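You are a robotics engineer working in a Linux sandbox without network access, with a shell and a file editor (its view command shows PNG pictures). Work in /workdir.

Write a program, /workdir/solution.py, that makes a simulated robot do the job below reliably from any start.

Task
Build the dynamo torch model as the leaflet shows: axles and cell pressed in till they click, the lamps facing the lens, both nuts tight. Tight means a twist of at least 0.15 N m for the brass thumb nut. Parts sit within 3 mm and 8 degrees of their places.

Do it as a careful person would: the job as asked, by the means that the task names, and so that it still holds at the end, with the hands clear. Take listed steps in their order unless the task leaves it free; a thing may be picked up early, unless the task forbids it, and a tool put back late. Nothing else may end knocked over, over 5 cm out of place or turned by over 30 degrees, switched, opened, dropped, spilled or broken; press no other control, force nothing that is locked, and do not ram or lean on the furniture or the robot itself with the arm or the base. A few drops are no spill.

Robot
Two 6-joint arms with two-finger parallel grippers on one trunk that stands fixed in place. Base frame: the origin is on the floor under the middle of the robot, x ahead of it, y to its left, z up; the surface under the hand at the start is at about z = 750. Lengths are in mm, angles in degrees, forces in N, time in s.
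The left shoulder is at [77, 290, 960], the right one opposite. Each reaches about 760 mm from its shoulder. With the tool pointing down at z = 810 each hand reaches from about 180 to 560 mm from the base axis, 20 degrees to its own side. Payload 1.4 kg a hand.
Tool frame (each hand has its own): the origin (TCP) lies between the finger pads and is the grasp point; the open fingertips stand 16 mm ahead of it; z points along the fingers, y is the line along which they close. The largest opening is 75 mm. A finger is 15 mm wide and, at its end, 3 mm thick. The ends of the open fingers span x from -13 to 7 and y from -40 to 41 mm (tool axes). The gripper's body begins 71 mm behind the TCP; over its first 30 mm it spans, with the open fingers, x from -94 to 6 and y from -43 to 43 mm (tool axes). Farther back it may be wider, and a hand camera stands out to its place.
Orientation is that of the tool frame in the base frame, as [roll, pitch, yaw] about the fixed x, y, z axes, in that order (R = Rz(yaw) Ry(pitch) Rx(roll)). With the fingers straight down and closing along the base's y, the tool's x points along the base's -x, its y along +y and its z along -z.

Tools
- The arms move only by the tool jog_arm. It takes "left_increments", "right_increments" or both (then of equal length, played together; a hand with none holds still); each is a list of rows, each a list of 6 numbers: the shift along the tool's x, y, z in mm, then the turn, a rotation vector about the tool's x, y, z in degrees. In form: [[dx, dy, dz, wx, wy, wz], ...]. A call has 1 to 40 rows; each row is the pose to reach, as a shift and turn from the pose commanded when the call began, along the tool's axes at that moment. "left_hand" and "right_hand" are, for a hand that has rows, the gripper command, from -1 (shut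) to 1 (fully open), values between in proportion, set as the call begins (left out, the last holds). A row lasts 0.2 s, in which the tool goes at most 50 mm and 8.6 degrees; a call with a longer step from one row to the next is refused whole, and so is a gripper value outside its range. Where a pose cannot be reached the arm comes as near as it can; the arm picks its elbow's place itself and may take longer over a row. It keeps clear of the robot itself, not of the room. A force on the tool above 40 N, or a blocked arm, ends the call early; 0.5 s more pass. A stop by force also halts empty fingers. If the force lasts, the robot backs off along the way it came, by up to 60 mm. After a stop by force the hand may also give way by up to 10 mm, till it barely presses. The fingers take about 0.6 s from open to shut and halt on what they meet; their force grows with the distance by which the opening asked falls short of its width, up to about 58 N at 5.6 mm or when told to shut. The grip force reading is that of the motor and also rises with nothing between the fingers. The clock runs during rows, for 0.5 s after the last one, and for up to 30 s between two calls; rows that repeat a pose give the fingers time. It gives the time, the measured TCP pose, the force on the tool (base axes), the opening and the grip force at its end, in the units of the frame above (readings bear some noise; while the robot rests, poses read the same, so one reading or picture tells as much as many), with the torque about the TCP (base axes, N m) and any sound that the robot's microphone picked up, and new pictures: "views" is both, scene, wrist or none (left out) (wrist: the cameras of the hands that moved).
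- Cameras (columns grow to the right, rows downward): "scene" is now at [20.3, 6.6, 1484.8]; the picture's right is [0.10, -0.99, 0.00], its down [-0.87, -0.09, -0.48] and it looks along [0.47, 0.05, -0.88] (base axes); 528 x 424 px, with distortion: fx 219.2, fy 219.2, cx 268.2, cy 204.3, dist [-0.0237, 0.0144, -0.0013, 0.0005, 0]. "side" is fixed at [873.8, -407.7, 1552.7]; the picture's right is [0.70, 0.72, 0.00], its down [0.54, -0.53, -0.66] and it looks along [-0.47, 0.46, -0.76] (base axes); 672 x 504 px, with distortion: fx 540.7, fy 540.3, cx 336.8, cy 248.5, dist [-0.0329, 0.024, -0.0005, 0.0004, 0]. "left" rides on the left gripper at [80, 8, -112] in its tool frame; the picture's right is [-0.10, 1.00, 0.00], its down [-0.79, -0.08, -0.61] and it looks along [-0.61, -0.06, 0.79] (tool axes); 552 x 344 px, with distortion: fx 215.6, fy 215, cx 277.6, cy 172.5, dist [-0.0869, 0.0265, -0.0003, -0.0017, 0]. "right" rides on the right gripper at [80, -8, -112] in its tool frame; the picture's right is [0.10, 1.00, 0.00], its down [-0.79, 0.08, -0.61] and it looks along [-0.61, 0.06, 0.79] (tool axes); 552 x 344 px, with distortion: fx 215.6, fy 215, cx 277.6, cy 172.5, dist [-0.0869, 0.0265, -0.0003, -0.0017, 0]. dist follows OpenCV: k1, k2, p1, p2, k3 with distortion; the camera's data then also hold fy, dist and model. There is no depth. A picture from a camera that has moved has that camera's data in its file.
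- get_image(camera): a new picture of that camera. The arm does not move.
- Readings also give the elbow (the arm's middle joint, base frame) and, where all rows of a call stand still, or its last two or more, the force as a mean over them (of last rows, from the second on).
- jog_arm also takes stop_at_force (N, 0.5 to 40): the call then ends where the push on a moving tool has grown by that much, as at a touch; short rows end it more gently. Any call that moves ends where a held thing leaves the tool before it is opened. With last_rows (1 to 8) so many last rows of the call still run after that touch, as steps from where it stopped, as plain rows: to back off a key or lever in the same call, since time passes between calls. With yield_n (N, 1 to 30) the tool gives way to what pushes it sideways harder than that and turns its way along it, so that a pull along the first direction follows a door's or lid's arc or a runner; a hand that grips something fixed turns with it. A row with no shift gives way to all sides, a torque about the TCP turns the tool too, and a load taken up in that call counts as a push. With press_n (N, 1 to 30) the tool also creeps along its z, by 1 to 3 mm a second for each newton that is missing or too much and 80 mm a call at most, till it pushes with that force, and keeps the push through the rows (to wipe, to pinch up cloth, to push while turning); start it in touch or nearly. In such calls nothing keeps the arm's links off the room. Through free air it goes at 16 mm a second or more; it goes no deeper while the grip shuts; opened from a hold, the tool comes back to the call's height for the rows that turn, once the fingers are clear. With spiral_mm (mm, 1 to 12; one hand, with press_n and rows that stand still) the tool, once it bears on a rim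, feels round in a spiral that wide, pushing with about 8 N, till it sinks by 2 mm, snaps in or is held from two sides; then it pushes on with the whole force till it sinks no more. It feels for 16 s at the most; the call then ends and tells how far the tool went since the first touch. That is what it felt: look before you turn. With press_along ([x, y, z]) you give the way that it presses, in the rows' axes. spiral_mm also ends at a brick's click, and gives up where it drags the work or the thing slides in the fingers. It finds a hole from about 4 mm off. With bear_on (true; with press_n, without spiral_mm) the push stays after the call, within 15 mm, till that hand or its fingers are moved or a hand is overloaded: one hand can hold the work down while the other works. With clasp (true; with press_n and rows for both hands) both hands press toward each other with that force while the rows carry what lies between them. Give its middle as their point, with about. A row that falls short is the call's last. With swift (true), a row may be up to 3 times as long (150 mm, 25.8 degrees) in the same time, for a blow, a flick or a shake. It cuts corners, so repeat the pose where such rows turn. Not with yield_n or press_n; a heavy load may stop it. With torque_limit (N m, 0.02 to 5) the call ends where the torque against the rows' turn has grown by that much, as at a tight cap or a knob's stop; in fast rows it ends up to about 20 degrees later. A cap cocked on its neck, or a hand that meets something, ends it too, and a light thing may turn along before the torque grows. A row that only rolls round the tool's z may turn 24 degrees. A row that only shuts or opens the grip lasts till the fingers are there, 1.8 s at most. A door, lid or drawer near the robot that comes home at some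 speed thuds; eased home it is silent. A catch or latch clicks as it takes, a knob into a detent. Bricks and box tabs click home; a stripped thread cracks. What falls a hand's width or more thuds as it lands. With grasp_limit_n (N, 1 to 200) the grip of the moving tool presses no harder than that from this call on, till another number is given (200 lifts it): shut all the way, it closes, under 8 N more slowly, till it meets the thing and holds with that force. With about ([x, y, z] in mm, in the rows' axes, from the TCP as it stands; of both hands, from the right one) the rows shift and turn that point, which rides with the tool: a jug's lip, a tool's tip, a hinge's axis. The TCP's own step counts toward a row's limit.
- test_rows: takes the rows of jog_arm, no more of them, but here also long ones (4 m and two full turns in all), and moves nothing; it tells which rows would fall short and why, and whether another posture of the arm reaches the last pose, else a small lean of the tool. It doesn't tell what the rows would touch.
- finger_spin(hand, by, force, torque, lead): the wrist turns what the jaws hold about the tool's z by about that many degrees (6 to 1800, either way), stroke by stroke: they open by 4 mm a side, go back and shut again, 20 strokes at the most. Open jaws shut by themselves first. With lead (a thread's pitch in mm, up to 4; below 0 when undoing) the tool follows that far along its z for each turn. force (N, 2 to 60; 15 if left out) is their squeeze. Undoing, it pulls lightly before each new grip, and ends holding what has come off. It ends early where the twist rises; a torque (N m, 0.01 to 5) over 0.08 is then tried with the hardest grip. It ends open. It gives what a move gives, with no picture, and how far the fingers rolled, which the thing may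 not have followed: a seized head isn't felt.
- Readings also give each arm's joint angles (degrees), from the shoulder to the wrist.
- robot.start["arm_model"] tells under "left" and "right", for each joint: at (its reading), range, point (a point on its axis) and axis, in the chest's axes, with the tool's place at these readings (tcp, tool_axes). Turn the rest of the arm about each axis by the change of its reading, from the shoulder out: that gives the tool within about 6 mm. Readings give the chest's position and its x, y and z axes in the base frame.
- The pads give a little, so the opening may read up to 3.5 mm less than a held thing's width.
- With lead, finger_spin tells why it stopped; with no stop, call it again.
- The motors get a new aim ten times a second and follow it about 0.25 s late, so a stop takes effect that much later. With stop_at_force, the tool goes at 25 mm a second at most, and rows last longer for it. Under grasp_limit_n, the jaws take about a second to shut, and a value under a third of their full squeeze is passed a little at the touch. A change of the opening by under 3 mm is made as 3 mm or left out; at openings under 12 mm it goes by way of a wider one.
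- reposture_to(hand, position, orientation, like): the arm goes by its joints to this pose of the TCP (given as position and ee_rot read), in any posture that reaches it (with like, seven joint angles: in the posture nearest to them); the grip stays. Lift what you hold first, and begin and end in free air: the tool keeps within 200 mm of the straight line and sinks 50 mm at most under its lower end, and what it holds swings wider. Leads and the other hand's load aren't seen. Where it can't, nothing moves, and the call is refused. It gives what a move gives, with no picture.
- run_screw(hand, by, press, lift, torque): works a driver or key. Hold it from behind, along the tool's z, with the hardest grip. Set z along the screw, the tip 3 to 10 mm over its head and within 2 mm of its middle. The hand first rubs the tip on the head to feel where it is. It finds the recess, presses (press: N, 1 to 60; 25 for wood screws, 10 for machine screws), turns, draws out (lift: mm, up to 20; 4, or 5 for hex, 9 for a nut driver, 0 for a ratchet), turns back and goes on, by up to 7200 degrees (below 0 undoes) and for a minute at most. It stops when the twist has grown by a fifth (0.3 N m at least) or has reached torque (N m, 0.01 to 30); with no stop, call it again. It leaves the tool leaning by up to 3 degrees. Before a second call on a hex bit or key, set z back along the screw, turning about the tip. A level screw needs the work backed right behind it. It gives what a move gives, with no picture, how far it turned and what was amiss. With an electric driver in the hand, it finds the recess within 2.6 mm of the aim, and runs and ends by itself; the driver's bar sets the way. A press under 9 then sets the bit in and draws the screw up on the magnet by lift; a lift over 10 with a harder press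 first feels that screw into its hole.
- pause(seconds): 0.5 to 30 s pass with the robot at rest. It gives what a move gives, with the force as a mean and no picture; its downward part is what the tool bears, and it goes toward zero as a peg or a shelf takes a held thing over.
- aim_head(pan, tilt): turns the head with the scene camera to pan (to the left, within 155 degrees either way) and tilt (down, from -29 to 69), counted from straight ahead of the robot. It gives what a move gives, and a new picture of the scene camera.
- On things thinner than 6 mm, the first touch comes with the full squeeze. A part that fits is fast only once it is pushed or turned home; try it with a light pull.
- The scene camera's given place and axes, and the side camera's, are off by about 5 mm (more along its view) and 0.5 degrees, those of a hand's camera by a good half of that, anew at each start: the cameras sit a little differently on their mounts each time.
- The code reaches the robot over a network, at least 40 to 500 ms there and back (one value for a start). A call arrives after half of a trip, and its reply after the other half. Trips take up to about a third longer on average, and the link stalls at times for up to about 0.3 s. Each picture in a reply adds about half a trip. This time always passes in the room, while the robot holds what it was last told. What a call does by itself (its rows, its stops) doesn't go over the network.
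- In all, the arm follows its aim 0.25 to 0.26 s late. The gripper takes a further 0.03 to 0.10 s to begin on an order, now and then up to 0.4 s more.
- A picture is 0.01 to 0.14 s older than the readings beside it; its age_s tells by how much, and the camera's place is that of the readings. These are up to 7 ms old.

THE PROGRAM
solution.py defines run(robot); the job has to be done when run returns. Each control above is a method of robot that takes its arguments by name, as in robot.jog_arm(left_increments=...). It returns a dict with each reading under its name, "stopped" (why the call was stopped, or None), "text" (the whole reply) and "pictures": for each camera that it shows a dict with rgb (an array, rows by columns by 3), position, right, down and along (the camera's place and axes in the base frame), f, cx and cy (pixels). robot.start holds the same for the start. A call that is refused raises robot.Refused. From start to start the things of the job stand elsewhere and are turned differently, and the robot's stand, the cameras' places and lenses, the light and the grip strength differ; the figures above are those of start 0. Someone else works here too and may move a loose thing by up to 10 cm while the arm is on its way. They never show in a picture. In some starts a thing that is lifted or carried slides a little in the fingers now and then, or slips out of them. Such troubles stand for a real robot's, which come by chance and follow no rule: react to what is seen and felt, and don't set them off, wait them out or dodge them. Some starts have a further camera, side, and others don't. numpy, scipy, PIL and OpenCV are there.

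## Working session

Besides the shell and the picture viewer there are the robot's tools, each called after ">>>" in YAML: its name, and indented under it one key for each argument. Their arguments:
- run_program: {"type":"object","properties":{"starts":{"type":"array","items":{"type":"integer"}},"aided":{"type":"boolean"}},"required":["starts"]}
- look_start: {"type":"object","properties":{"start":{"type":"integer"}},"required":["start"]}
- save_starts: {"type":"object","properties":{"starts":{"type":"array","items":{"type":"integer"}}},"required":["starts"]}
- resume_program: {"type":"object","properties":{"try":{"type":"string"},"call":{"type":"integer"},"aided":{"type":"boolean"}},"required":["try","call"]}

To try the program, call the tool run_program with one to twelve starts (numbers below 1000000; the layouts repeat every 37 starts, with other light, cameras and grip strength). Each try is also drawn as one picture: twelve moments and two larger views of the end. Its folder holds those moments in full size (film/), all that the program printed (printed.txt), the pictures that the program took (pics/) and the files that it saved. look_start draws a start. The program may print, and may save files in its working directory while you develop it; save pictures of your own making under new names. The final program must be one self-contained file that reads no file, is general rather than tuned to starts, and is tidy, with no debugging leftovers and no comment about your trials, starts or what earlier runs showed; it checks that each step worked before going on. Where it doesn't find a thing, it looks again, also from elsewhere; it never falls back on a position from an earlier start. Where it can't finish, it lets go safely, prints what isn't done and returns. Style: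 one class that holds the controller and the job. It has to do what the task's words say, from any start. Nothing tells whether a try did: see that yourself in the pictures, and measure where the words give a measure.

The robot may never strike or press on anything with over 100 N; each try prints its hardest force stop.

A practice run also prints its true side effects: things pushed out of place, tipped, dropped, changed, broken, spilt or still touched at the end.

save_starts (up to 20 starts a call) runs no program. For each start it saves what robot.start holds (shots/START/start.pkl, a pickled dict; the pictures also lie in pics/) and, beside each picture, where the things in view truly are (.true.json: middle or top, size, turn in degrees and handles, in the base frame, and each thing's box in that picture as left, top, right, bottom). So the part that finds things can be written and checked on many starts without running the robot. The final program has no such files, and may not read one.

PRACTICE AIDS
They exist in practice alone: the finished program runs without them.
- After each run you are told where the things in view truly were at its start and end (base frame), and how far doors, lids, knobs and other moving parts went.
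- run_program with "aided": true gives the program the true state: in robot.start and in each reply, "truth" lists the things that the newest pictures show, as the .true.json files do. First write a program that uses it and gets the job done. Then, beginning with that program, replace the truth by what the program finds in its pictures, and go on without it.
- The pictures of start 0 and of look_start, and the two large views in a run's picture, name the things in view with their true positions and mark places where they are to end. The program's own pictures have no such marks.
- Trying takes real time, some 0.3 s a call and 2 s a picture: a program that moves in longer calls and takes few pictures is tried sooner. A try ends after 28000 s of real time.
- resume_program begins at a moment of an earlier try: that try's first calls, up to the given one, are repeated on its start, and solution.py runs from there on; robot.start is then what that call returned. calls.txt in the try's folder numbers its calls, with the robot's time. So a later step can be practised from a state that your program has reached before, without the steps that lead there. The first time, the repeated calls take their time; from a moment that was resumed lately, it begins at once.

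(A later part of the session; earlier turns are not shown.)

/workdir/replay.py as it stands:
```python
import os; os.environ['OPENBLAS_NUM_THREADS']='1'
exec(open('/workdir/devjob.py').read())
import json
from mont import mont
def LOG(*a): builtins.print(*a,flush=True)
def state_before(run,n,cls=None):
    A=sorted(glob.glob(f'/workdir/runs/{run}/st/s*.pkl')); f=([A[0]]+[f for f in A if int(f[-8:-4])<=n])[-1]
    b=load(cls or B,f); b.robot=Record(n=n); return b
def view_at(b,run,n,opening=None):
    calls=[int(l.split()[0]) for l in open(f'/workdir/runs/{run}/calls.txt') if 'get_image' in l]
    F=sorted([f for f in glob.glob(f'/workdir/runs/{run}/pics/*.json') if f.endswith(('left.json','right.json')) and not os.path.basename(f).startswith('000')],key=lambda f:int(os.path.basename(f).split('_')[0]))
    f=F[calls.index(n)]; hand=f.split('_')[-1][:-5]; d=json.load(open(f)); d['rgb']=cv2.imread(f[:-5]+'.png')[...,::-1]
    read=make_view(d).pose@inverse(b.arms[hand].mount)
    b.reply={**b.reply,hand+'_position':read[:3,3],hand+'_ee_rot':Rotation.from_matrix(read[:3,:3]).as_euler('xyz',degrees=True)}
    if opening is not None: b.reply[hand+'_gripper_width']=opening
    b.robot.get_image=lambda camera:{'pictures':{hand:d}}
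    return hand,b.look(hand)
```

>>> run_program:
  starts: [224,225,226,227,228,229,230,231,232,233]
  aided: false

```text
start 224: the program ran to its end; ended at 1778 s after 1055 calls; force stops 0; side effects: none; picture: runs/062_start224/film.png
truly, at the start (base frame, mm): torch model case middle [355.0, 195.0, 805.0], turned -90.0 degrees; toothed lever middle [254.0, 465.0, 765.0], turned -153.0 degrees; black pinion middle [367.0, 535.0, 772.0], turned -90.0 degrees; copper coil middle [392.0, 410.0, 766.0], turned -90.0 degrees; model flywheel middle [522.0, 382.0, 766.0], turned 148.0 degrees; short white pinion middle [226.0, 234.0, 767.0], turned 179.0 degrees; yellow gear middle [467.0, 515.0, 769.0], turned -90.0 degrees; red switch block middle [237.0, 84.0, 770.0], turned 71.0 degrees; lamp board middle [251.0, -16.0, 780.0], turned -123.0 degrees; model reflector middle [391.0, -77.0, 778.0], turned 161.0 degrees; model lens middle [337.0, -145.0, 780.0], turned -90.0 degrees; spacer sleeve middle [339.0, -58.0, 784.0], turned 63.0 degrees; spacer sleeve middle [452.0, -75.0, 784.0], turned -94.0 degrees; clear cover middle [492.0, 195.0, 776.0], turned -90.0 degrees; steel axle middle [487.0, -20.0, 787.0], turned -90.0 degrees; steel axle middle [487.0, -75.0, 787.0], turned -90.0 degrees
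truly, at the end (base frame, mm): torch model case middle [355.0, 195.0, 805.0], turned -90.0 degrees; toothed lever middle [332.0, 233.0, 791.0], turned -91.0 degrees; black pinion middle [372.0, 265.0, 798.0], turned -45.0 degrees; copper coil middle [387.0, 212.0, 792.0], turned 89.0 degrees; model flywheel middle [387.0, 213.0, 803.0], turned 43.0 degrees; short white pinion middle [387.0, 212.0, 816.0], turned 151.0 degrees; yellow gear middle [372.0, 264.0, 819.0], turned 150.0 degrees; red switch block middle [331.0, 137.0, 796.0], turned 89.0 degrees; lamp board middle [367.0, 106.0, 806.0], turned -90.0 degrees; model reflector middle [367.0, 84.0, 804.0], turned -90.0 degrees; model lens middle [367.0, 61.0, 806.0], turned 90.0 degrees; spacer sleeve middle [367.0, 323.0, 810.0], turned -134.0 degrees; spacer sleeve middle [368.0, 134.0, 810.0], turned -86.0 degrees; clear cover middle [368.0, 229.0, 836.0], turned -90.0 degrees; steel axle middle [372.0, 265.0, 805.0], turned -60.0 degrees; steel axle middle [387.0, 213.0, 805.0], turned -106.0 degrees
Setback at 364 s: the axle is no longer where it was
Setback at 802 s: the cell is no longer where it was
Setback at 867 s: the lamp board is no longer where it was
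Setback at 1004 s: the lens has slid in the fingers
Setback at 1152 s: the sleeve is no longer where it was
Setback at 1530 s: the nut is no longer where it was
The torch is built.

start 225: the program ran to its end; ended at 1951 s after 1188 calls; force stops 0; side effects: none; picture: runs/062_start225/film.png
truly, at the start (base frame, mm): torch model case middle [355.0, 95.0, 805.0], turned -90.0 degrees; toothed lever middle [313.0, 398.0, 765.0], turned -16.0 degrees; black pinion middle [560.0, 482.0, 761.0], turned -80.0 degrees; copper coil middle [217.0, 70.0, 766.0], turned -143.0 degrees; model flywheel middle [493.0, 320.0, 766.0], turned -5.0 degrees; short white pinion middle [207.0, 235.0, 767.0], turned -113.0 degrees; yellow gear middle [467.0, 415.0, 769.0], turned -90.0 degrees; red switch block middle [236.0, -9.0, 770.0], turned -142.0 degrees; lamp board middle [273.0, -111.0, 780.0], turned 175.0 degrees; model reflector middle [386.0, -321.0, 760.0], turned -154.0 degrees; model lens middle [337.0, -245.0, 780.0], turned -90.0 degrees; spacer sleeve middle [375.0, -117.0, 784.0], turned -55.0 degrees; spacer sleeve middle [332.0, -217.0, 784.0], turned 142.0 degrees; clear cover middle [492.0, 95.0, 776.0], turned -90.0 degrees; steel axle middle [487.0, -120.0, 787.0], turned -90.0 degrees; steel axle middle [487.0, -175.0, 787.0], turned -90.0 degrees
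truly, at the end (base frame, mm): torch model case middle [355.0, 95.0, 805.0], turned -90.0 degrees; toothed lever middle [331.0, 133.0, 791.0], turned -91.0 degrees; black pinion middle [372.0, 166.0, 798.0], turned -7.0 degrees; copper coil middle [386.0, 113.0, 792.0], turned -158.0 degrees; model flywheel middle [386.0, 113.0, 803.0], turned 10.0 degrees; short white pinion middle [386.0, 114.0, 816.0], turned 123.0 degrees; yellow gear middle [371.0, 165.0, 819.0], turned -105.0 degrees; red switch block middle [331.0, 37.0, 796.0], turned -90.0 degrees; lamp board middle [368.0, 7.0, 806.0], turned -90.0 degrees; model reflector middle [367.0, -16.0, 804.0], turned -90.0 degrees; model lens middle [367.0, -38.0, 806.0], turned -90.0 degrees; spacer sleeve middle [367.0, 224.0, 810.0], turned -174.0 degrees; spacer sleeve middle [367.0, 33.0, 810.0], turned -42.0 degrees; clear cover middle [368.0, 128.0, 836.0], turned -90.0 degrees; steel axle middle [331.0, 80.0, 805.0], turned 135.0 degrees; steel axle middle [387.0, 113.0, 805.0], turned -75.0 degrees
Setback at 517 s: the black pinion slipped out of the fingers
Setback at 816 s: the white pinion is no longer where it was
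Setback at 1440 s: the nut could not be set down
The torch is built.

start 226: the program ran to its end; ended at 1954 s after 1266 calls; force stops 0; side effects: none; picture: runs/062_start226/film.png
truly, at the start (base frame, mm): torch model case middle [455.0, 45.0, 805.0], turned -90.0 degrees; toothed lever middle [366.0, 313.0, 765.0], turned -90.0 degrees; black pinion middle [265.0, 375.0, 761.0], turned 90.0 degrees; copper coil middle [492.0, 260.0, 766.0], turned -90.0 degrees; model flywheel middle [606.0, 237.0, 766.0], turned 126.0 degrees; short white pinion middle [443.0, 293.0, 767.0], turned 176.0 degrees; yellow gear middle [546.0, 363.0, 769.0], turned 93.0 degrees; red switch block middle [318.0, -134.0, 770.0], turned 136.0 degrees; lamp board middle [397.0, -191.0, 780.0], turned -156.0 degrees; model reflector middle [446.0, -260.0, 778.0], turned 79.0 degrees; model lens middle [437.0, -295.0, 780.0], turned -90.0 degrees; spacer sleeve middle [483.0, -165.0, 784.0], turned 140.0 degrees; spacer sleeve middle [489.0, -216.0, 784.0], turned 33.0 degrees; clear cover middle [592.0, 45.0, 776.0], turned -90.0 degrees; steel axle middle [587.0, -170.0, 787.0], turned -90.0 degrees; steel axle middle [587.0, -225.0, 787.0], turned -90.0 degrees
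truly, at the end (base frame, mm): torch model case middle [456.0, 45.0, 805.0], turned -90.0 degrees; toothed lever middle [432.0, 84.0, 791.0], turned -91.0 degrees; black pinion middle [473.0, 116.0, 798.0], turned -180.0 degrees; copper coil middle [487.0, 63.0, 792.0], turned 44.0 degrees; model flywheel middle [487.0, 64.0, 803.0], turned 113.0 degrees; short white pinion middle [486.0, 63.0, 816.0], turned 85.0 degrees; yellow gear middle [473.0, 116.0, 819.0], turned -102.0 degrees; red switch block middle [431.0, -12.0, 796.0], turned 90.0 degrees; lamp board middle [467.0, -43.0, 806.0], turned -90.0 degrees; model reflector middle [467.0, -66.0, 804.0], turned -90.0 degrees; model lens middle [467.0, -88.0, 806.0], turned -90.0 degrees; spacer sleeve middle [468.0, 173.0, 810.0], turned -54.0 degrees; spacer sleeve middle [467.0, -17.0, 810.0], turned -95.0 degrees; clear cover middle [468.0, 77.0, 836.0], turned -90.0 degrees; steel axle middle [432.0, 31.0, 805.0], turned 163.0 degrees; steel axle middle [473.0, 115.0, 806.0], turned -11.0 degrees
Setback at 258 s: the axle is no longer where it was
Setback at 355 s: the axle is no longer where it was
Setback at 675 s: the lever was not caught
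Setback at 703 s: the lever was not caught
The torch is built.

start 227: the program ran to its end; ended at 2629 s after 1467 calls; force stops 0; side effects: none; picture: runs/062_start227/film.png
truly, at the start (base frame, mm): torch model case middle [459.0, 137.0, 805.0], turned -91.0 degrees; toothed lever middle [373.0, 406.0, 765.0], turned -91.0 degrees; black pinion middle [378.0, 550.0, 761.0], turned 169.0 degrees; copper coil middle [594.0, 335.0, 766.0], turned 156.0 degrees; model flywheel middle [332.0, 215.0, 766.0], turned 97.0 degrees; short white pinion middle [583.0, 273.0, 767.0], turned -13.0 degrees; yellow gear middle [498.0, 416.0, 769.0], turned -18.0 degrees; red switch block middle [341.0, -57.0, 770.0], turned -28.0 degrees; lamp board middle [438.0, -76.0, 780.0], turned -91.0 degrees; model reflector middle [494.0, -149.0, 778.0], turned 30.0 degrees; model lens middle [437.0, -202.0, 780.0], turned -91.0 degrees; spacer sleeve middle [553.0, -80.0, 784.0], turned -6.0 degrees; spacer sleeve middle [308.0, -151.0, 784.0], turned -96.0 degrees; clear cover middle [596.0, 136.0, 776.0], turned -91.0 degrees; steel axle middle [588.0, -79.0, 787.0], turned -91.0 degrees; steel axle middle [587.0, -134.0, 787.0], turned -91.0 degrees
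truly, at the end (base frame, mm): torch model case middle [459.0, 138.0, 805.0], turned -91.0 degrees; toothed lever middle [436.0, 176.0, 791.0], turned -91.0 degrees; black pinion middle [477.0, 208.0, 798.0], turned 113.0 degrees; copper coil middle [490.0, 155.0, 792.0], turned 134.0 degrees; model flywheel middle [490.0, 155.0, 803.0], turned -9.0 degrees; short white pinion middle [490.0, 155.0, 816.0], turned 155.0 degrees; yellow gear middle [477.0, 207.0, 819.0], turned -36.0 degrees; red switch block middle [434.0, 80.0, 796.0], turned 89.0 degrees; lamp board middle [470.0, 49.0, 806.0], turned -91.0 degrees; model reflector middle [470.0, 26.0, 804.0], turned -91.0 degrees; model lens middle [468.0, 5.0, 806.0], turned -91.0 degrees; spacer sleeve middle [470.0, 76.0, 810.0], turned -113.0 degrees; spacer sleeve middle [473.0, 266.0, 810.0], turned -53.0 degrees; clear cover middle [472.0, 170.0, 836.0], turned -91.0 degrees; steel axle middle [490.0, 155.0, 805.0], turned -62.0 degrees; steel axle middle [477.0, 207.0, 805.0], turned -76.0 degrees
Setback at 642 s: the axle has slid in the fingers
Setback at 791 s: no way to move the axle
Setback at 1154 s: the black pinion is no longer where it was
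Setback at 1766 s: the lens is no longer where it was
The torch is built.

start 228: the program ran to its end; ended at 2725 s after 1415 calls; force stops 0; side effects: none; picture: runs/062_start228/film.png
truly, at the start (base frame, mm): torch model case middle [311.0, 51.0, 805.0], turned 90.0 degrees; toothed lever middle [257.0, 284.0, 765.0], turned 89.0 degrees; black pinion middle [277.0, 417.0, 772.0], turned 109.0 degrees; copper coil middle [360.0, 255.0, 766.0], turned 72.0 degrees; model flywheel middle [517.0, 231.0, 766.0], turned -105.0 degrees; short white pinion middle [181.0, 249.0, 762.0], turned -168.0 degrees; yellow gear middle [467.0, 365.0, 769.0], turned -90.0 degrees; red switch block middle [201.0, -186.0, 770.0], turned 85.0 degrees; lamp board middle [339.0, -150.0, 780.0], turned -93.0 degrees; model reflector middle [337.0, -230.0, 778.0], turned -90.0 degrees; model lens middle [337.0, -295.0, 780.0], turned -90.0 degrees; spacer sleeve middle [274.0, -178.0, 784.0], turned 157.0 degrees; spacer sleeve middle [245.0, -237.0, 784.0], turned -34.0 degrees; clear cover middle [492.0, 45.0, 776.0], turned -90.0 degrees; steel axle middle [487.0, -170.0, 787.0], turned -90.0 degrees; steel axle middle [487.0, -225.0, 787.0], turned -90.0 degrees
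truly, at the end (base frame, mm): torch model case middle [311.0, 51.0, 805.0], turned 90.0 degrees; toothed lever middle [335.0, 13.0, 791.0], turned 89.0 degrees; black pinion middle [294.0, -19.0, 798.0], turned 22.0 degrees; copper coil middle [279.0, 33.0, 792.0], turned 131.0 degrees; model flywheel middle [279.0, 33.0, 803.0], turned -1.0 degrees; short white pinion middle [158.0, 230.0, 757.0], turned -158.0 degrees; yellow gear middle [294.0, -19.0, 819.0], turned 134.0 degrees; red switch block middle [201.0, -186.0, 770.0], turned 85.0 degrees; lamp board middle [339.0, -150.0, 780.0], turned -93.0 degrees; model reflector middle [337.0, -230.0, 778.0], turned -90.0 degrees; model lens middle [337.0, -295.0, 780.0], turned -90.0 degrees; spacer sleeve middle [274.0, -178.0, 784.0], turned 157.0 degrees; spacer sleeve middle [245.0, -237.0, 784.0], turned -34.0 degrees; clear cover middle [492.0, 45.0, 776.0], turned -90.0 degrees; steel axle middle [335.0, 66.0, 805.0], turned 15.0 degrees; steel axle middle [294.0, -19.0, 805.0], turned -45.0 degrees
Setback at 486 s: the axle slipped out of the fingers
Setback at 706 s: the coil slipped out of the fingers
Setback at 1021 s: no way to move the white pinion
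Setback at 1038 s: no way to move the white pinion
Setback at 1072 s: the white pinion was not caught
Setback at 1300 s: the white pinion was not found
Setback at 1332 s: no way to move the white pinion
Setback at 1344 s: no way to move the white pinion
Setback at 1356 s: no way to move the white pinion
Setback at 1373 s: no way to move the white pinion
Setback at 1600 s: the white pinion was not found
Setback at 1654 s: no way to move the white pinion
Setback at 1669 s: no way to move the white pinion
Setback at 1724 s: no way to move the white pinion
Setback at 1777 s: no way to move the white pinion
Setback at 2043 s: the white pinion was not found
Setback at 2090 s: no way to move the white pinion
Setback at 2102 s: no way to move the white pinion
Setback at 2296 s: the white pinion was not found
Setback at 2476 s: the white pinion was not found
Setback at 2706 s: no way to move the white pinion
Setback at 2717 s: no way to move the white pinion
Not done: white pinion, switch, cell, lamp board, reflector, lens, sleeve, sleeve, cover, nut, nut

start 229: the program ran to its end; ended at 1732 s after 1013 calls; force stops 0; side effects: none; picture: runs/062_start229/film.png
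truly, at the start (base frame, mm): torch model case middle [355.0, 45.0, 805.0], turned -90.0 degrees; toothed lever middle [266.0, 313.0, 765.0], turned -90.0 degrees; black pinion middle [218.0, 404.0, 772.0], turned 89.0 degrees; copper coil middle [392.0, 260.0, 766.0], turned -90.0 degrees; model flywheel middle [492.0, 248.0, 766.0], turned 104.0 degrees; short white pinion middle [367.0, 325.0, 767.0], turned -90.0 degrees; yellow gear middle [467.0, 365.0, 769.0], turned -90.0 degrees; red switch block middle [251.0, -97.0, 770.0], turned 160.0 degrees; lamp board middle [393.0, -157.0, 780.0], turned 115.0 degrees; model reflector middle [330.0, -354.0, 768.0], turned 111.0 degrees; model lens middle [337.0, -295.0, 780.0], turned -90.0 degrees; spacer sleeve middle [458.0, -173.0, 784.0], turned 78.0 degrees; spacer sleeve middle [512.0, -287.0, 784.0], turned 91.0 degrees; clear cover middle [492.0, 45.0, 776.0], turned -90.0 degrees; steel axle middle [487.0, -170.0, 787.0], turned -90.0 degrees; steel axle middle [487.0, -225.0, 787.0], turned -90.0 degrees
truly, at the end (base frame, mm): torch model case middle [355.0, 45.0, 805.0], turned -90.0 degrees; toothed lever middle [330.0, 83.0, 791.0], turned -90.0 degrees; black pinion middle [371.0, 115.0, 798.0], turned 135.0 degrees; copper coil middle [386.0, 63.0, 792.0], turned -121.0 degrees; model flywheel middle [386.0, 63.0, 803.0], turned 58.0 degrees; short white pinion middle [386.0, 63.0, 816.0], turned 120.0 degrees; yellow gear middle [371.0, 114.0, 819.0], turned -90.0 degrees; red switch block middle [331.0, -13.0, 796.0], turned 91.0 degrees; lamp board middle [366.0, -43.0, 806.0], turned -90.0 degrees; model reflector middle [367.0, -67.0, 804.0], turned -90.0 degrees; model lens middle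 [366.0, -88.0, 806.0], turned -91.0 degrees; spacer sleeve middle [367.0, -16.0, 810.0], turned 62.0 degrees; spacer sleeve middle [367.0, 174.0, 810.0], turned -119.0 degrees; clear cover middle [366.0, 78.0, 836.0], turned -90.0 degrees; steel axle middle [372.0, 115.0, 805.0], turned -15.0 degrees; steel axle middle [386.0, 63.0, 805.0], turned -45.0 degrees
Setback at 277 s: the axle is no longer where it was
Setback at 1105 s: the nut is no longer where it was
Setback at 1148 s: the left arm fell short
Setback at 1440 s: the nut is no longer where it was
The torch is built.

start 230: the program ran to its end; ended at 2287 s after 1405 calls; force stops 0; side effects: none; picture: runs/062_start230/film.png
truly, at the start (base frame, mm): torch model case middle [455.0, 95.0, 805.0], turned -90.0 degrees; toothed lever middle [366.0, 363.0, 765.0], turned -90.0 degrees; black pinion middle [376.0, 454.0, 772.0], turned -87.0 degrees; copper coil middle [323.0, 84.0, 766.0], turned -145.0 degrees; model flywheel middle [639.0, 312.0, 764.0], turned -133.0 degrees; short white pinion middle [310.0, 264.0, 767.0], turned 114.0 degrees; yellow gear middle [567.0, 415.0, 769.0], turned -90.0 degrees; red switch block middle [619.0, -85.0, 770.0], turned 35.0 degrees; lamp board middle [477.0, -108.0, 780.0], turned 27.0 degrees; model reflector middle [363.0, -234.0, 778.0], turned 75.0 degrees; model lens middle [437.0, -245.0, 780.0], turned -90.0 degrees; spacer sleeve middle [379.0, -144.0, 784.0], turned -11.0 degrees; spacer sleeve middle [360.0, -299.0, 774.0], turned 143.0 degrees; clear cover middle [592.0, 95.0, 776.0], turned -90.0 degrees; steel axle middle [587.0, -120.0, 787.0], turned -90.0 degrees; steel axle middle [587.0, -175.0, 787.0],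 turned -90.0 degrees
truly, at the end (base frame, mm): torch model case middle [454.0, 95.0, 805.0], turned -90.0 degrees; toothed lever middle [430.0, 133.0, 791.0], turned -90.0 degrees; black pinion middle [471.0, 165.0, 798.0], turned -52.0 degrees; copper coil middle [486.0, 113.0, 792.0], turned 36.0 degrees; model flywheel middle [485.0, 113.0, 803.0], turned 48.0 degrees; short white pinion middle [485.0, 113.0, 816.0], turned 40.0 degrees; yellow gear middle [470.0, 165.0, 819.0], turned 90.0 degrees; red switch block middle [430.0, 37.0, 796.0], turned 90.0 degrees; lamp board middle [466.0, 7.0, 806.0], turned -90.0 degrees; model reflector middle [466.0, -16.0, 804.0], turned -90.0 degrees; model lens middle [466.0, -39.0, 806.0], turned -90.0 degrees; spacer sleeve middle [466.0, 223.0, 810.0], turned 20.0 degrees; spacer sleeve middle [467.0, 33.0, 810.0], turned 51.0 degrees; clear cover middle [465.0, 128.0, 836.0], turned -90.0 degrees; steel axle middle [471.0, 165.0, 805.0], turned 105.0 degrees; steel axle middle [430.0, 80.0, 805.0], turned -133.0 degrees
Setback at 587 s: the lever is no longer where it was
Setback at 966 s: the lever did not go in
The torch is built.

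start 231: the program ran to its end; ended at 2338 s after 1334 calls; force stops 0; side effects: none; picture: runs/062_start231/film.png
truly, at the start (base frame, mm): torch model case middle [355.0, 45.0, 805.0], turned -90.0 degrees; toothed lever middle [246.0, 330.0, 765.0], turned 100.0 degrees; black pinion middle [440.0, 460.0, 761.0], turned 7.0 degrees; copper coil middle [213.0, 26.0, 766.0], turned 101.0 degrees; model flywheel middle [508.0, 347.0, 766.0], turned 52.0 degrees; short white pinion middle [181.0, 211.0, 762.0], turned -167.0 degrees; yellow gear middle [385.0, 280.0, 769.0], turned -13.0 degrees; red switch block middle [206.0, -133.0, 770.0], turned -56.0 degrees; lamp board middle [337.0, -169.0, 780.0], turned -90.0 degrees; model reflector middle [337.0, -350.0, 775.0], turned -17.0 degrees; model lens middle [337.0, -295.0, 780.0], turned -90.0 degrees; spacer sleeve middle [444.0, -161.0, 784.0], turned 98.0 degrees; spacer sleeve middle [408.0, -330.0, 784.0], turned -151.0 degrees; clear cover middle [492.0, 45.0, 776.0], turned -90.0 degrees; steel axle middle [487.0, -170.0, 787.0], turned -90.0 degrees; steel axle middle [487.0, -225.0, 787.0], turned -90.0 degrees
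truly, at the end (base frame, mm): torch model case middle [355.0, 45.0, 805.0], turned -90.0 degrees; toothed lever middle [331.0, 82.0, 791.0], turned -91.0 degrees; black pinion middle [372.0, 115.0, 798.0], turned -53.0 degrees; copper coil middle [387.0, 62.0, 792.0], turned 57.0 degrees; model flywheel middle [386.0, 62.0, 803.0], turned -39.0 degrees; short white pinion middle [386.0, 62.0, 816.0], turned -22.0 degrees; yellow gear middle [372.0, 114.0, 819.0], turned -118.0 degrees; red switch block middle [331.0, -13.0, 796.0], turned -90.0 degrees; lamp board middle [367.0, -44.0, 806.0], turned -90.0 degrees; model reflector middle [368.0, -67.0, 804.0], turned -90.0 degrees; model lens middle [367.0, -88.0, 806.0], turned -90.0 degrees; spacer sleeve middle [367.0, 173.0, 810.0], turned 96.0 degrees; spacer sleeve middle [367.0, -17.0, 810.0], turned -136.0 degrees; clear cover middle [367.0, 79.0, 836.0], turned -90.0 degrees; steel axle middle [387.0, 63.0, 805.0], turned -15.0 degrees; steel axle middle [372.0, 115.0, 805.0], turned -60.0 degrees
Setback at 1016 s: no way to move the white pinion
Setback at 1030 s: no way to move the white pinion
Setback at 1758 s: the nut is no longer where it was
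Setback at 1790 s: the nut is no longer where it was
The torch is built.

start 232: the program ran to its end; ended at 2162 s after 1150 calls; force stops 0; side effects: none; picture: runs/062_start232/film.png
truly, at the start (base frame, mm): torch model case middle [355.0, 145.0, 805.0], turned -90.0 degrees; toothed lever middle [257.0, 454.0, 765.0], turned -177.0 degrees; black pinion middle [367.0, 485.0, 772.0], turned -90.0 degrees; copper coil middle [367.0, 354.0, 766.0], turned 20.0 degrees; model flywheel middle [503.0, 352.0, 766.0], turned 86.0 degrees; short white pinion middle [254.0, 349.0, 767.0], turned -44.0 degrees; yellow gear middle [467.0, 465.0, 769.0], turned -90.0 degrees; red switch block middle [225.0, -51.0, 770.0], turned 103.0 degrees; lamp board middle [440.0, -62.0, 780.0], turned 177.0 degrees; model reflector middle [276.0, -276.0, 760.0], turned 9.0 degrees; model lens middle [337.0, -195.0, 780.0], turned -90.0 degrees; spacer sleeve middle [393.0, -70.0, 784.0], turned -3.0 degrees; spacer sleeve middle [458.0, -176.0, 784.0], turned 79.0 degrees; clear cover middle [492.0, 145.0, 776.0], turned -90.0 degrees; steel axle middle [487.0, -70.0, 787.0], turned -90.0 degrees; steel axle middle [487.0, -125.0, 787.0], turned -90.0 degrees
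truly, at the end (base frame, mm): torch model case middle [355.0, 145.0, 805.0], turned -90.0 degrees; toothed lever middle [330.0, 183.0, 791.0], turned -90.0 degrees; black pinion middle [372.0, 215.0, 798.0], turned 110.0 degrees; copper coil middle [386.0, 162.0, 792.0], turned 16.0 degrees; model flywheel middle [386.0, 162.0, 803.0], turned 12.0 degrees; short white pinion middle [386.0, 162.0, 816.0], turned -60.0 degrees; yellow gear middle [372.0, 214.0, 819.0], turned -60.0 degrees; red switch block middle [330.0, 86.0, 796.0], turned 90.0 degrees; lamp board middle [366.0, 56.0, 806.0], turned -90.0 degrees; model reflector middle [366.0, 33.0, 804.0], turned -90.0 degrees; model lens middle [366.0, 12.0, 806.0], turned -90.0 degrees; spacer sleeve middle [367.0, 273.0, 810.0], turned -121.0 degrees; spacer sleeve middle [367.0, 83.0, 810.0], turned -56.0 degrees; clear cover middle [366.0, 177.0, 836.0], turned -90.0 degrees; steel axle middle [372.0, 215.0, 805.0], turned -46.0 degrees; steel axle middle [331.0, 130.0, 805.0], turned -49.0 degrees
Setback at 567 s: the coil is no longer where it was
The torch is built.

start 233: the program ran to its end; ended at 2495 s after 1388 calls; force stops 0; side effects: none; picture: runs/062_start233/film.png
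truly, at the start (base frame, mm): torch model case middle [410.0, 136.0, 805.0], turned -108.0 degrees; toothed lever middle [366.0, 413.0, 765.0], turned -90.0 degrees; black pinion middle [355.0, 514.0, 772.0], turned 28.0 degrees; copper coil middle [492.0, 360.0, 766.0], turned -90.0 degrees; model flywheel middle [585.0, 307.0, 766.0], turned 71.0 degrees; short white pinion middle [485.0, 430.0, 767.0], turned 129.0 degrees; yellow gear middle [612.0, 412.0, 769.0], turned 126.0 degrees; red switch block middle [295.0, -86.0, 770.0], turned -7.0 degrees; lamp board middle [437.0, -69.0, 780.0], turned -90.0 degrees; model reflector middle [437.0, -130.0, 778.0], turned -90.0 degrees; model lens middle [437.0, -195.0, 780.0], turned -90.0 degrees; spacer sleeve middle [540.0, -88.0, 784.0], turned 5.0 degrees; spacer sleeve middle [413.0, -244.0, 774.0], turned -179.0 degrees; clear cover middle [592.0, 145.0, 776.0], turned -90.0 degrees; steel axle middle [587.0, -70.0, 787.0], turned -90.0 degrees; steel axle middle [587.0, -125.0, 787.0], turned -90.0 degrees
truly, at the end (base frame, mm): torch model case middle [409.0, 136.0, 805.0], turned -108.0 degrees; toothed lever middle [399.0, 180.0, 791.0], turned -109.0 degrees; black pinion middle [447.0, 197.0, 798.0], turned 174.0 degrees; model flywheel middle [445.0, 143.0, 803.0], turned 83.0 degrees; short white pinion middle [445.0, 143.0, 816.0], turned 37.0 degrees; yellow gear middle [447.0, 197.0, 819.0], turned 123.0 degrees; red switch block middle [368.0, 89.0, 796.0], turned 72.0 degrees; lamp board middle [393.0, 49.0, 806.0], turned -108.0 degrees; model reflector middle [385.0, 27.0, 804.0], turned -108.0 degrees; model lens middle [379.0, 6.0, 806.0], turned -109.0 degrees; spacer sleeve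 middle [462.0, 254.0, 810.0], turned -148.0 degrees; spacer sleeve middle [401.0, 74.0, 810.0], turned 9.0 degrees; clear cover middle [431.0, 164.0, 836.0], turned -109.0 degrees; steel axle middle [381.0, 130.0, 805.0], turned -78.0 degrees; steel axle middle [447.0, 197.0, 805.0], turned 26.0 degrees; steel axle middle [445.0, 143.0, 805.0], turned -19.0 degrees
Setback at 669 s: the lever slipped out of the fingers
Setback at 1006 s: the lever was not found
Setback at 1167 s: the yellow gear is no longer where it was
The torch is built.
```

```bash
cd /workdir; ls runs/062_start228 runs/062_start224; ls runs/062_start224/film; cat rebuild.py | head -80; cat t134.py t135.py
```

```text
runs/062_start224:
calls.txt
film
film.png
pics
printed.txt
solution.py

runs/062_start228:
calls.txt
film
film.png
pics
printed.txt
solution.py
00_0s.png
01_59s.png
02_111s.png
03_161s.png
04_256s.png
05_417s.png
06_644s.png
07_836s.png
08_1031s.png
09_1206s.png
10_1487s.png
11_1778s.png
"""rebuild(run): the calibrated builder of a final-file run, from its pictures"""
exec(open('/workdir/replay.py').read())
def pictures_of(run):
    L=[l.split() for l in open(f'/workdir/runs/{run}/calls.txt')]
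    F=sorted([f for f in glob.glob(f'/workdir/runs/{run}/pics/*.json') if not os.path.basename(f).startswith('000')],key=lambda f:int(os.path.basename(f).split('_')[0]))
    W=[f for f in F if f.endswith(('left.json','right.json'))]
    return [(int(l[0]),float(l[1]),f.split('_')[-1][:-5]) for l,f in zip([l for l in L if l[3]=='get_image'],W)],[f for f in F if f.endswith('scene.json')]
def rebuild(run):
    start=pickle.load(open('/workdir/shots/%s/start.pkl'%run.split('start')[1],'rb')); W,S=pictures_of(run)
    d=json.load(open(S[0])); d['rgb']=cv2.imread(S[0][:-5]+'.png')[...,::-1]
    b=B(Record(start=start,n=0,aim_head=lambda **k:{'pictures':{'scene':d}})); b.note=lambda *a,**k:None
    b.follow=b.travel=lambda *a,**k:None; b.survey=lambda *a:[]
    queue={h:[n for n,t,x in W if x==h] for h in HANDS}
    def visit(hand,poses):
        before=b.angles(hand)[0]; view_at(b,run,queue[hand].pop(0),75); arm=b.arms[hand]
        arm.slack=np.clip(arm.slack+(b.angles(hand)[0]-before)/USUAL_ERRORS[PLAY],-1,1)
    b.visit=visit; b.get_bearings()
    for k in ('follow','travel','survey','visit','note'): delattr(b,k)
    return b
def fill(b,upto):
    for step,part in list(zip(b.steps,b.parts))[:upto]: part.pose,part.step,step.part,step.done=b.case@step.seat,step,part,True
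if __name__=='__main__':
    for s in sys.argv[1:]:
        run='060_start'+s; b=rebuild(run); os.makedirs(f'runs/{run}/st',exist_ok=True); dump(b,f'runs/{run}/st/s0000.pkl'); print(run,b.case[:3,3],b.board[:3,3])
"""t134.py RUN a b x y z r : crops of wrist pictures (calls a..b) around a base point, by the given camera pose"""
import sys,glob,os,json,cv2,numpy as np
from final import make_view,project,length
run,a,b=sys.argv[1],int(sys.argv[2]),int(sys.argv[3]); p=np.array([float(x) for x in sys.argv[4:7]]); r=float(sys.argv[7])
L=[l.split() for l in open(f'runs/{run}/calls.txt')]
gets=[(int(l[0]),l[1]) for l in L if 'get_image' in l]
F=sorted([f for f in glob.glob(f'runs/{run}/pics/*.json') if f.endswith(('left.json','right.json')) and not os.path.basename(f).startswith('000')],key=lambda f:int(os.path.basename(f).split('_')[0]))
out=[]
for (n,t),f in zip(gets,F):
    if a<=n<=b:
        d=json.load(open(f)); d['rgb']=cv2.imread(f[:-5]+'.png'); v=make_view(d); u=project(v,p); dist=length(v.pose[:3,3]-p)
        if dist>330 or not(0<u[0]<552 and 0<u[1]<344): continue
        rr=r*215/dist; s=100/rr; M=np.array([[s,0,100-s*u[0]],[0,s,100-s*u[1]]])
        im=cv2.warpAffine(v.rgb,M,(200,200),flags=cv2.INTER_CUBIC); cv2.putText(im,f'{n} {t}s',(2,12),0,.45,(0,0,255)); out.append(im)
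out=out[::1+len(out)//43]
while len(out)%7: out.append(np.zeros((200,200,3),np.uint8))
cv2.imwrite('v/m.png',np.vstack([np.hstack(out[i:i+7]) for i in range(0,len(out),7)]))
"""t135.py RUN a b scale: whole wrist pictures of calls a..b"""
import sys,glob,os,json,cv2,numpy as np
run,a,b=sys.argv[1],int(sys.argv[2]),int(sys.argv[3]); s=float(sys.argv[4]); most=int(sys.argv[5]) if len(sys.argv)>5 else 12
L=[l.split() for l in open(f'runs/{run}/calls.txt')]
gets=[(int(l[0]),l[1]) for l in L if 'get_image' in l]
F=sorted([f for f in glob.glob(f'runs/{run}/pics/*.json') if f.endswith(('left.json','right.json')) and not os.path.basename(f).startswith('000')],key=lambda f:int(os.path.basename(f).split('_')[0]))
out=[]
for (n,t),f in zip(gets,F):
    if a<=n<=b:
        d=json.load(open(f)); im=cv2.resize(cv2.imread(f[:-5]+'.png'),None,fx=s,fy=s,interpolation=cv2.INTER_AREA)
        cv2.putText(im,f'{n} {t}s {f.split("_")[-1][:1]} {np.round(d["position"])}',(2,12),0,.45,(0,0,255)); out.append(im)
out=out[::1+(len(out)-1)//most]; c=int(1400/out[0].shape[1])
while len(out)%c: out.append(0*out[0])
cv2.imwrite('v/m.png',np.vstack([np.hstack(out[i:i+c]) for i in range(0,len(out),c)]))
```

View /workdir/runs/062_start228/film.png

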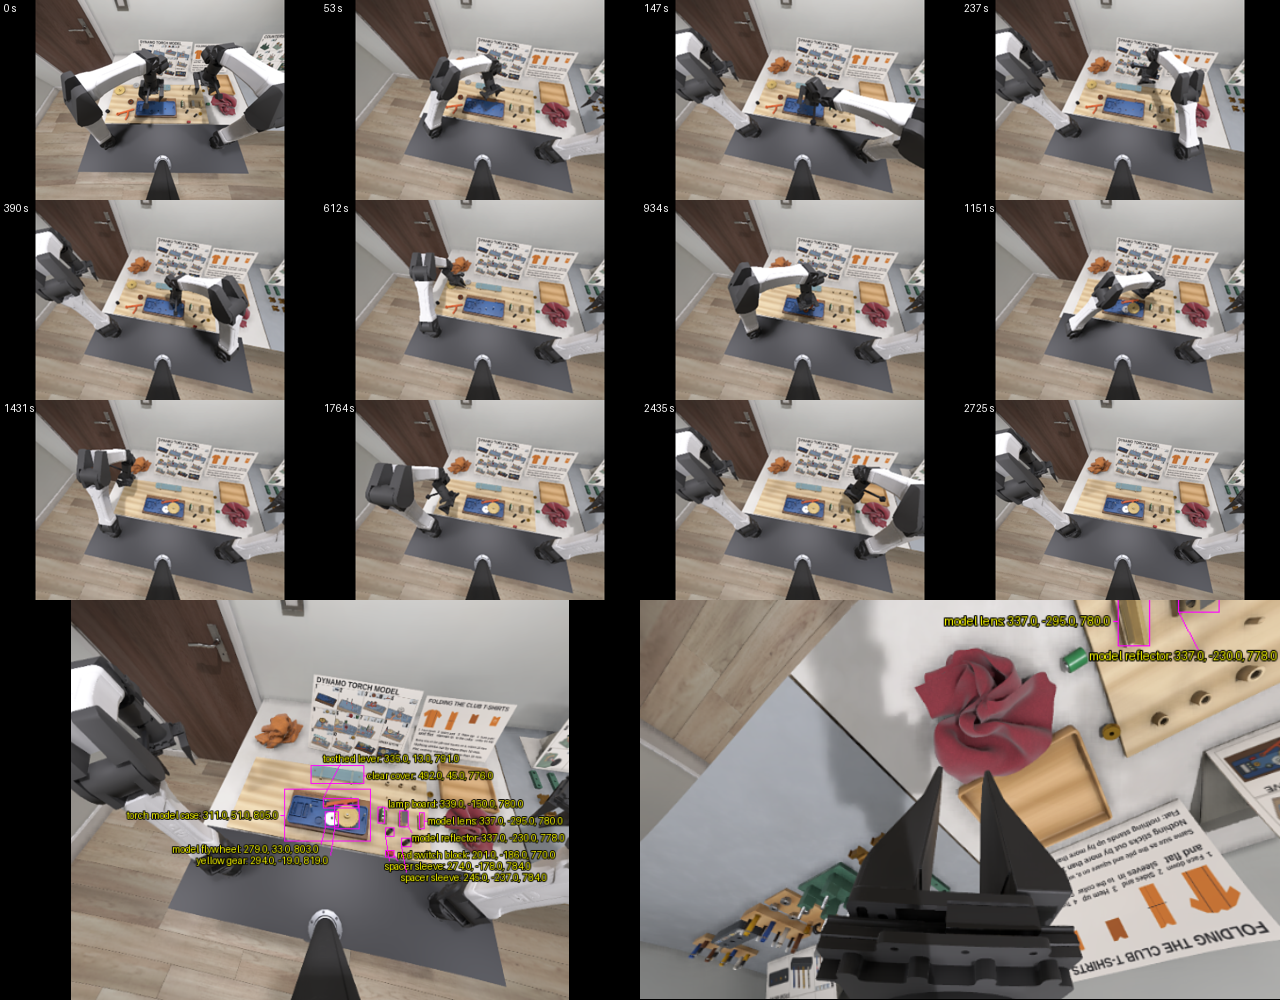

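```bash
cd /workdir && awk '$2>990 && $2<1110' runs/062_start228/calls.txt | cut -c1-200 | head -60; python t134.py 062_start228 0 1415 175 243 762 45
```

```text
553 992.4 s jog_arm
554 992.7 s get_image
555 996.1 s jog_arm
556 996.4 s get_image
557 998.1 s jog_arm
558 999.4 s jog_arm
559 1000.6 s jog_arm
560 1001.8 s jog_arm
561 1003.0 s jog_arm
562 1004.2 s jog_arm
563 1005.5 s jog_arm
564 1006.7 s jog_arm
565 1007.9 s jog_arm
566 1009.2 s jog_arm
567 1010.5 s jog_arm
568 1011.7 s jog_arm
569 1013.0 s jog_arm
570 1014.2 s jog_arm
571 1015.5 s jog_arm
572 1016.7 s jog_arm
573 1018.0 s jog_arm
574 1019.2 s jog_arm
575 1021.3 s jog_arm
576 1021.6 s get_image
577 1023.3 s jog_arm
578 1024.3 s jog_arm
579 1025.9 s jog_arm
580 1030.0 s jog_arm
581 1030.3 s get_image
582 1034.5 s jog_arm
583 1034.8 s get_image
584 1038.4 s jog_arm
585 1038.7 s get_image
586 1040.6 s jog_arm
587 1042.1 s jog_arm
588 1043.8 s jog_arm
589 1045.1 s jog_arm
590 1045.4 s get_image
591 1051.9 s jog_arm
592 1052.2 s get_image
593 1054.0 s jog_arm
594 1054.3 s get_image
595 1057.8 s jog_arm
596 1060.9 s jog_arm
597 1061.3 s get_image
598 1062.9 s jog_arm
599 1065.0 s jog_arm
600 1066.0 s jog_arm
601 1067.0 s jog_arm
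602 1068.3 s jog_arm
603 1069.7 s jog_arm
604 1071.6 s jog_arm
605 1072.8 s jog_arm
606 1074.4 s jog_arm
607 1076.0 s jog_arm
608 1078.8 s jog_arm
609 1079.2 s get_image
610 1084.0 s jog_arm
611 1084.2 s get_image
612 1086.7 s jog_arm
```

View /workdir/v/m.png

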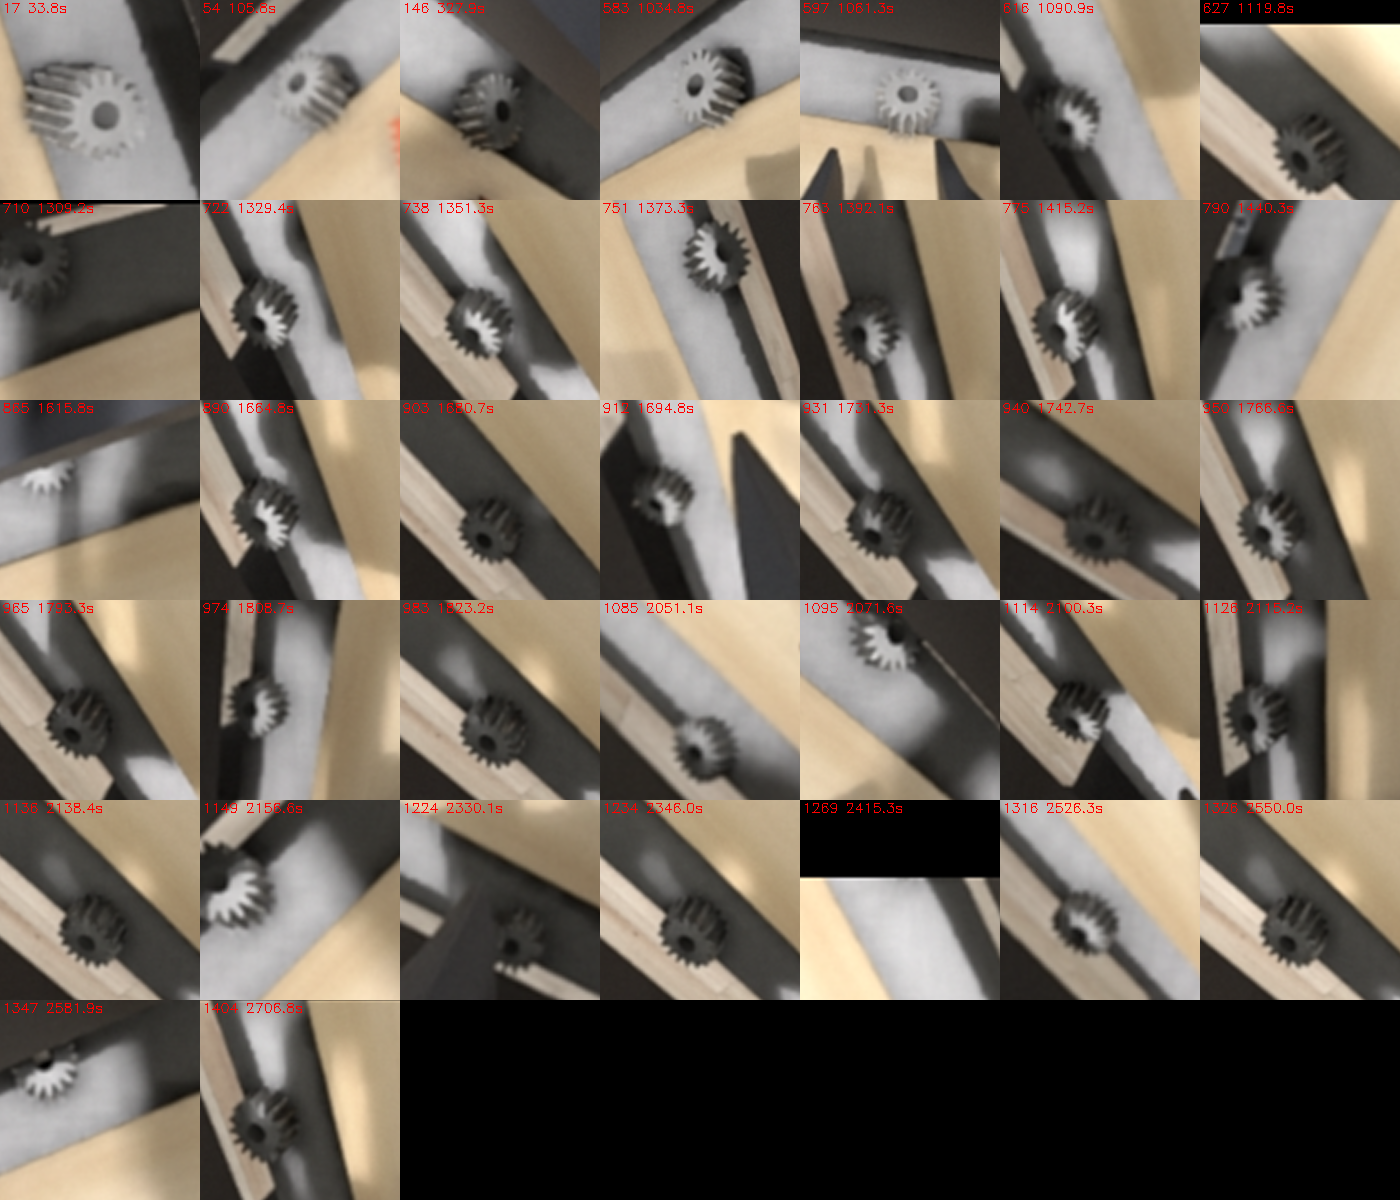

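>>> save_starts:
  starts: [228,231]

```text
shots/228: start.pkl, pics/000_scene.true.json, pics/000_right.true.json, pics/000_left.true.json, pics/000_side.true.json
shots/231: start.pkl, pics/000_scene.true.json, pics/000_right.true.json, pics/000_left.true.json, pics/000_side.true.json
```

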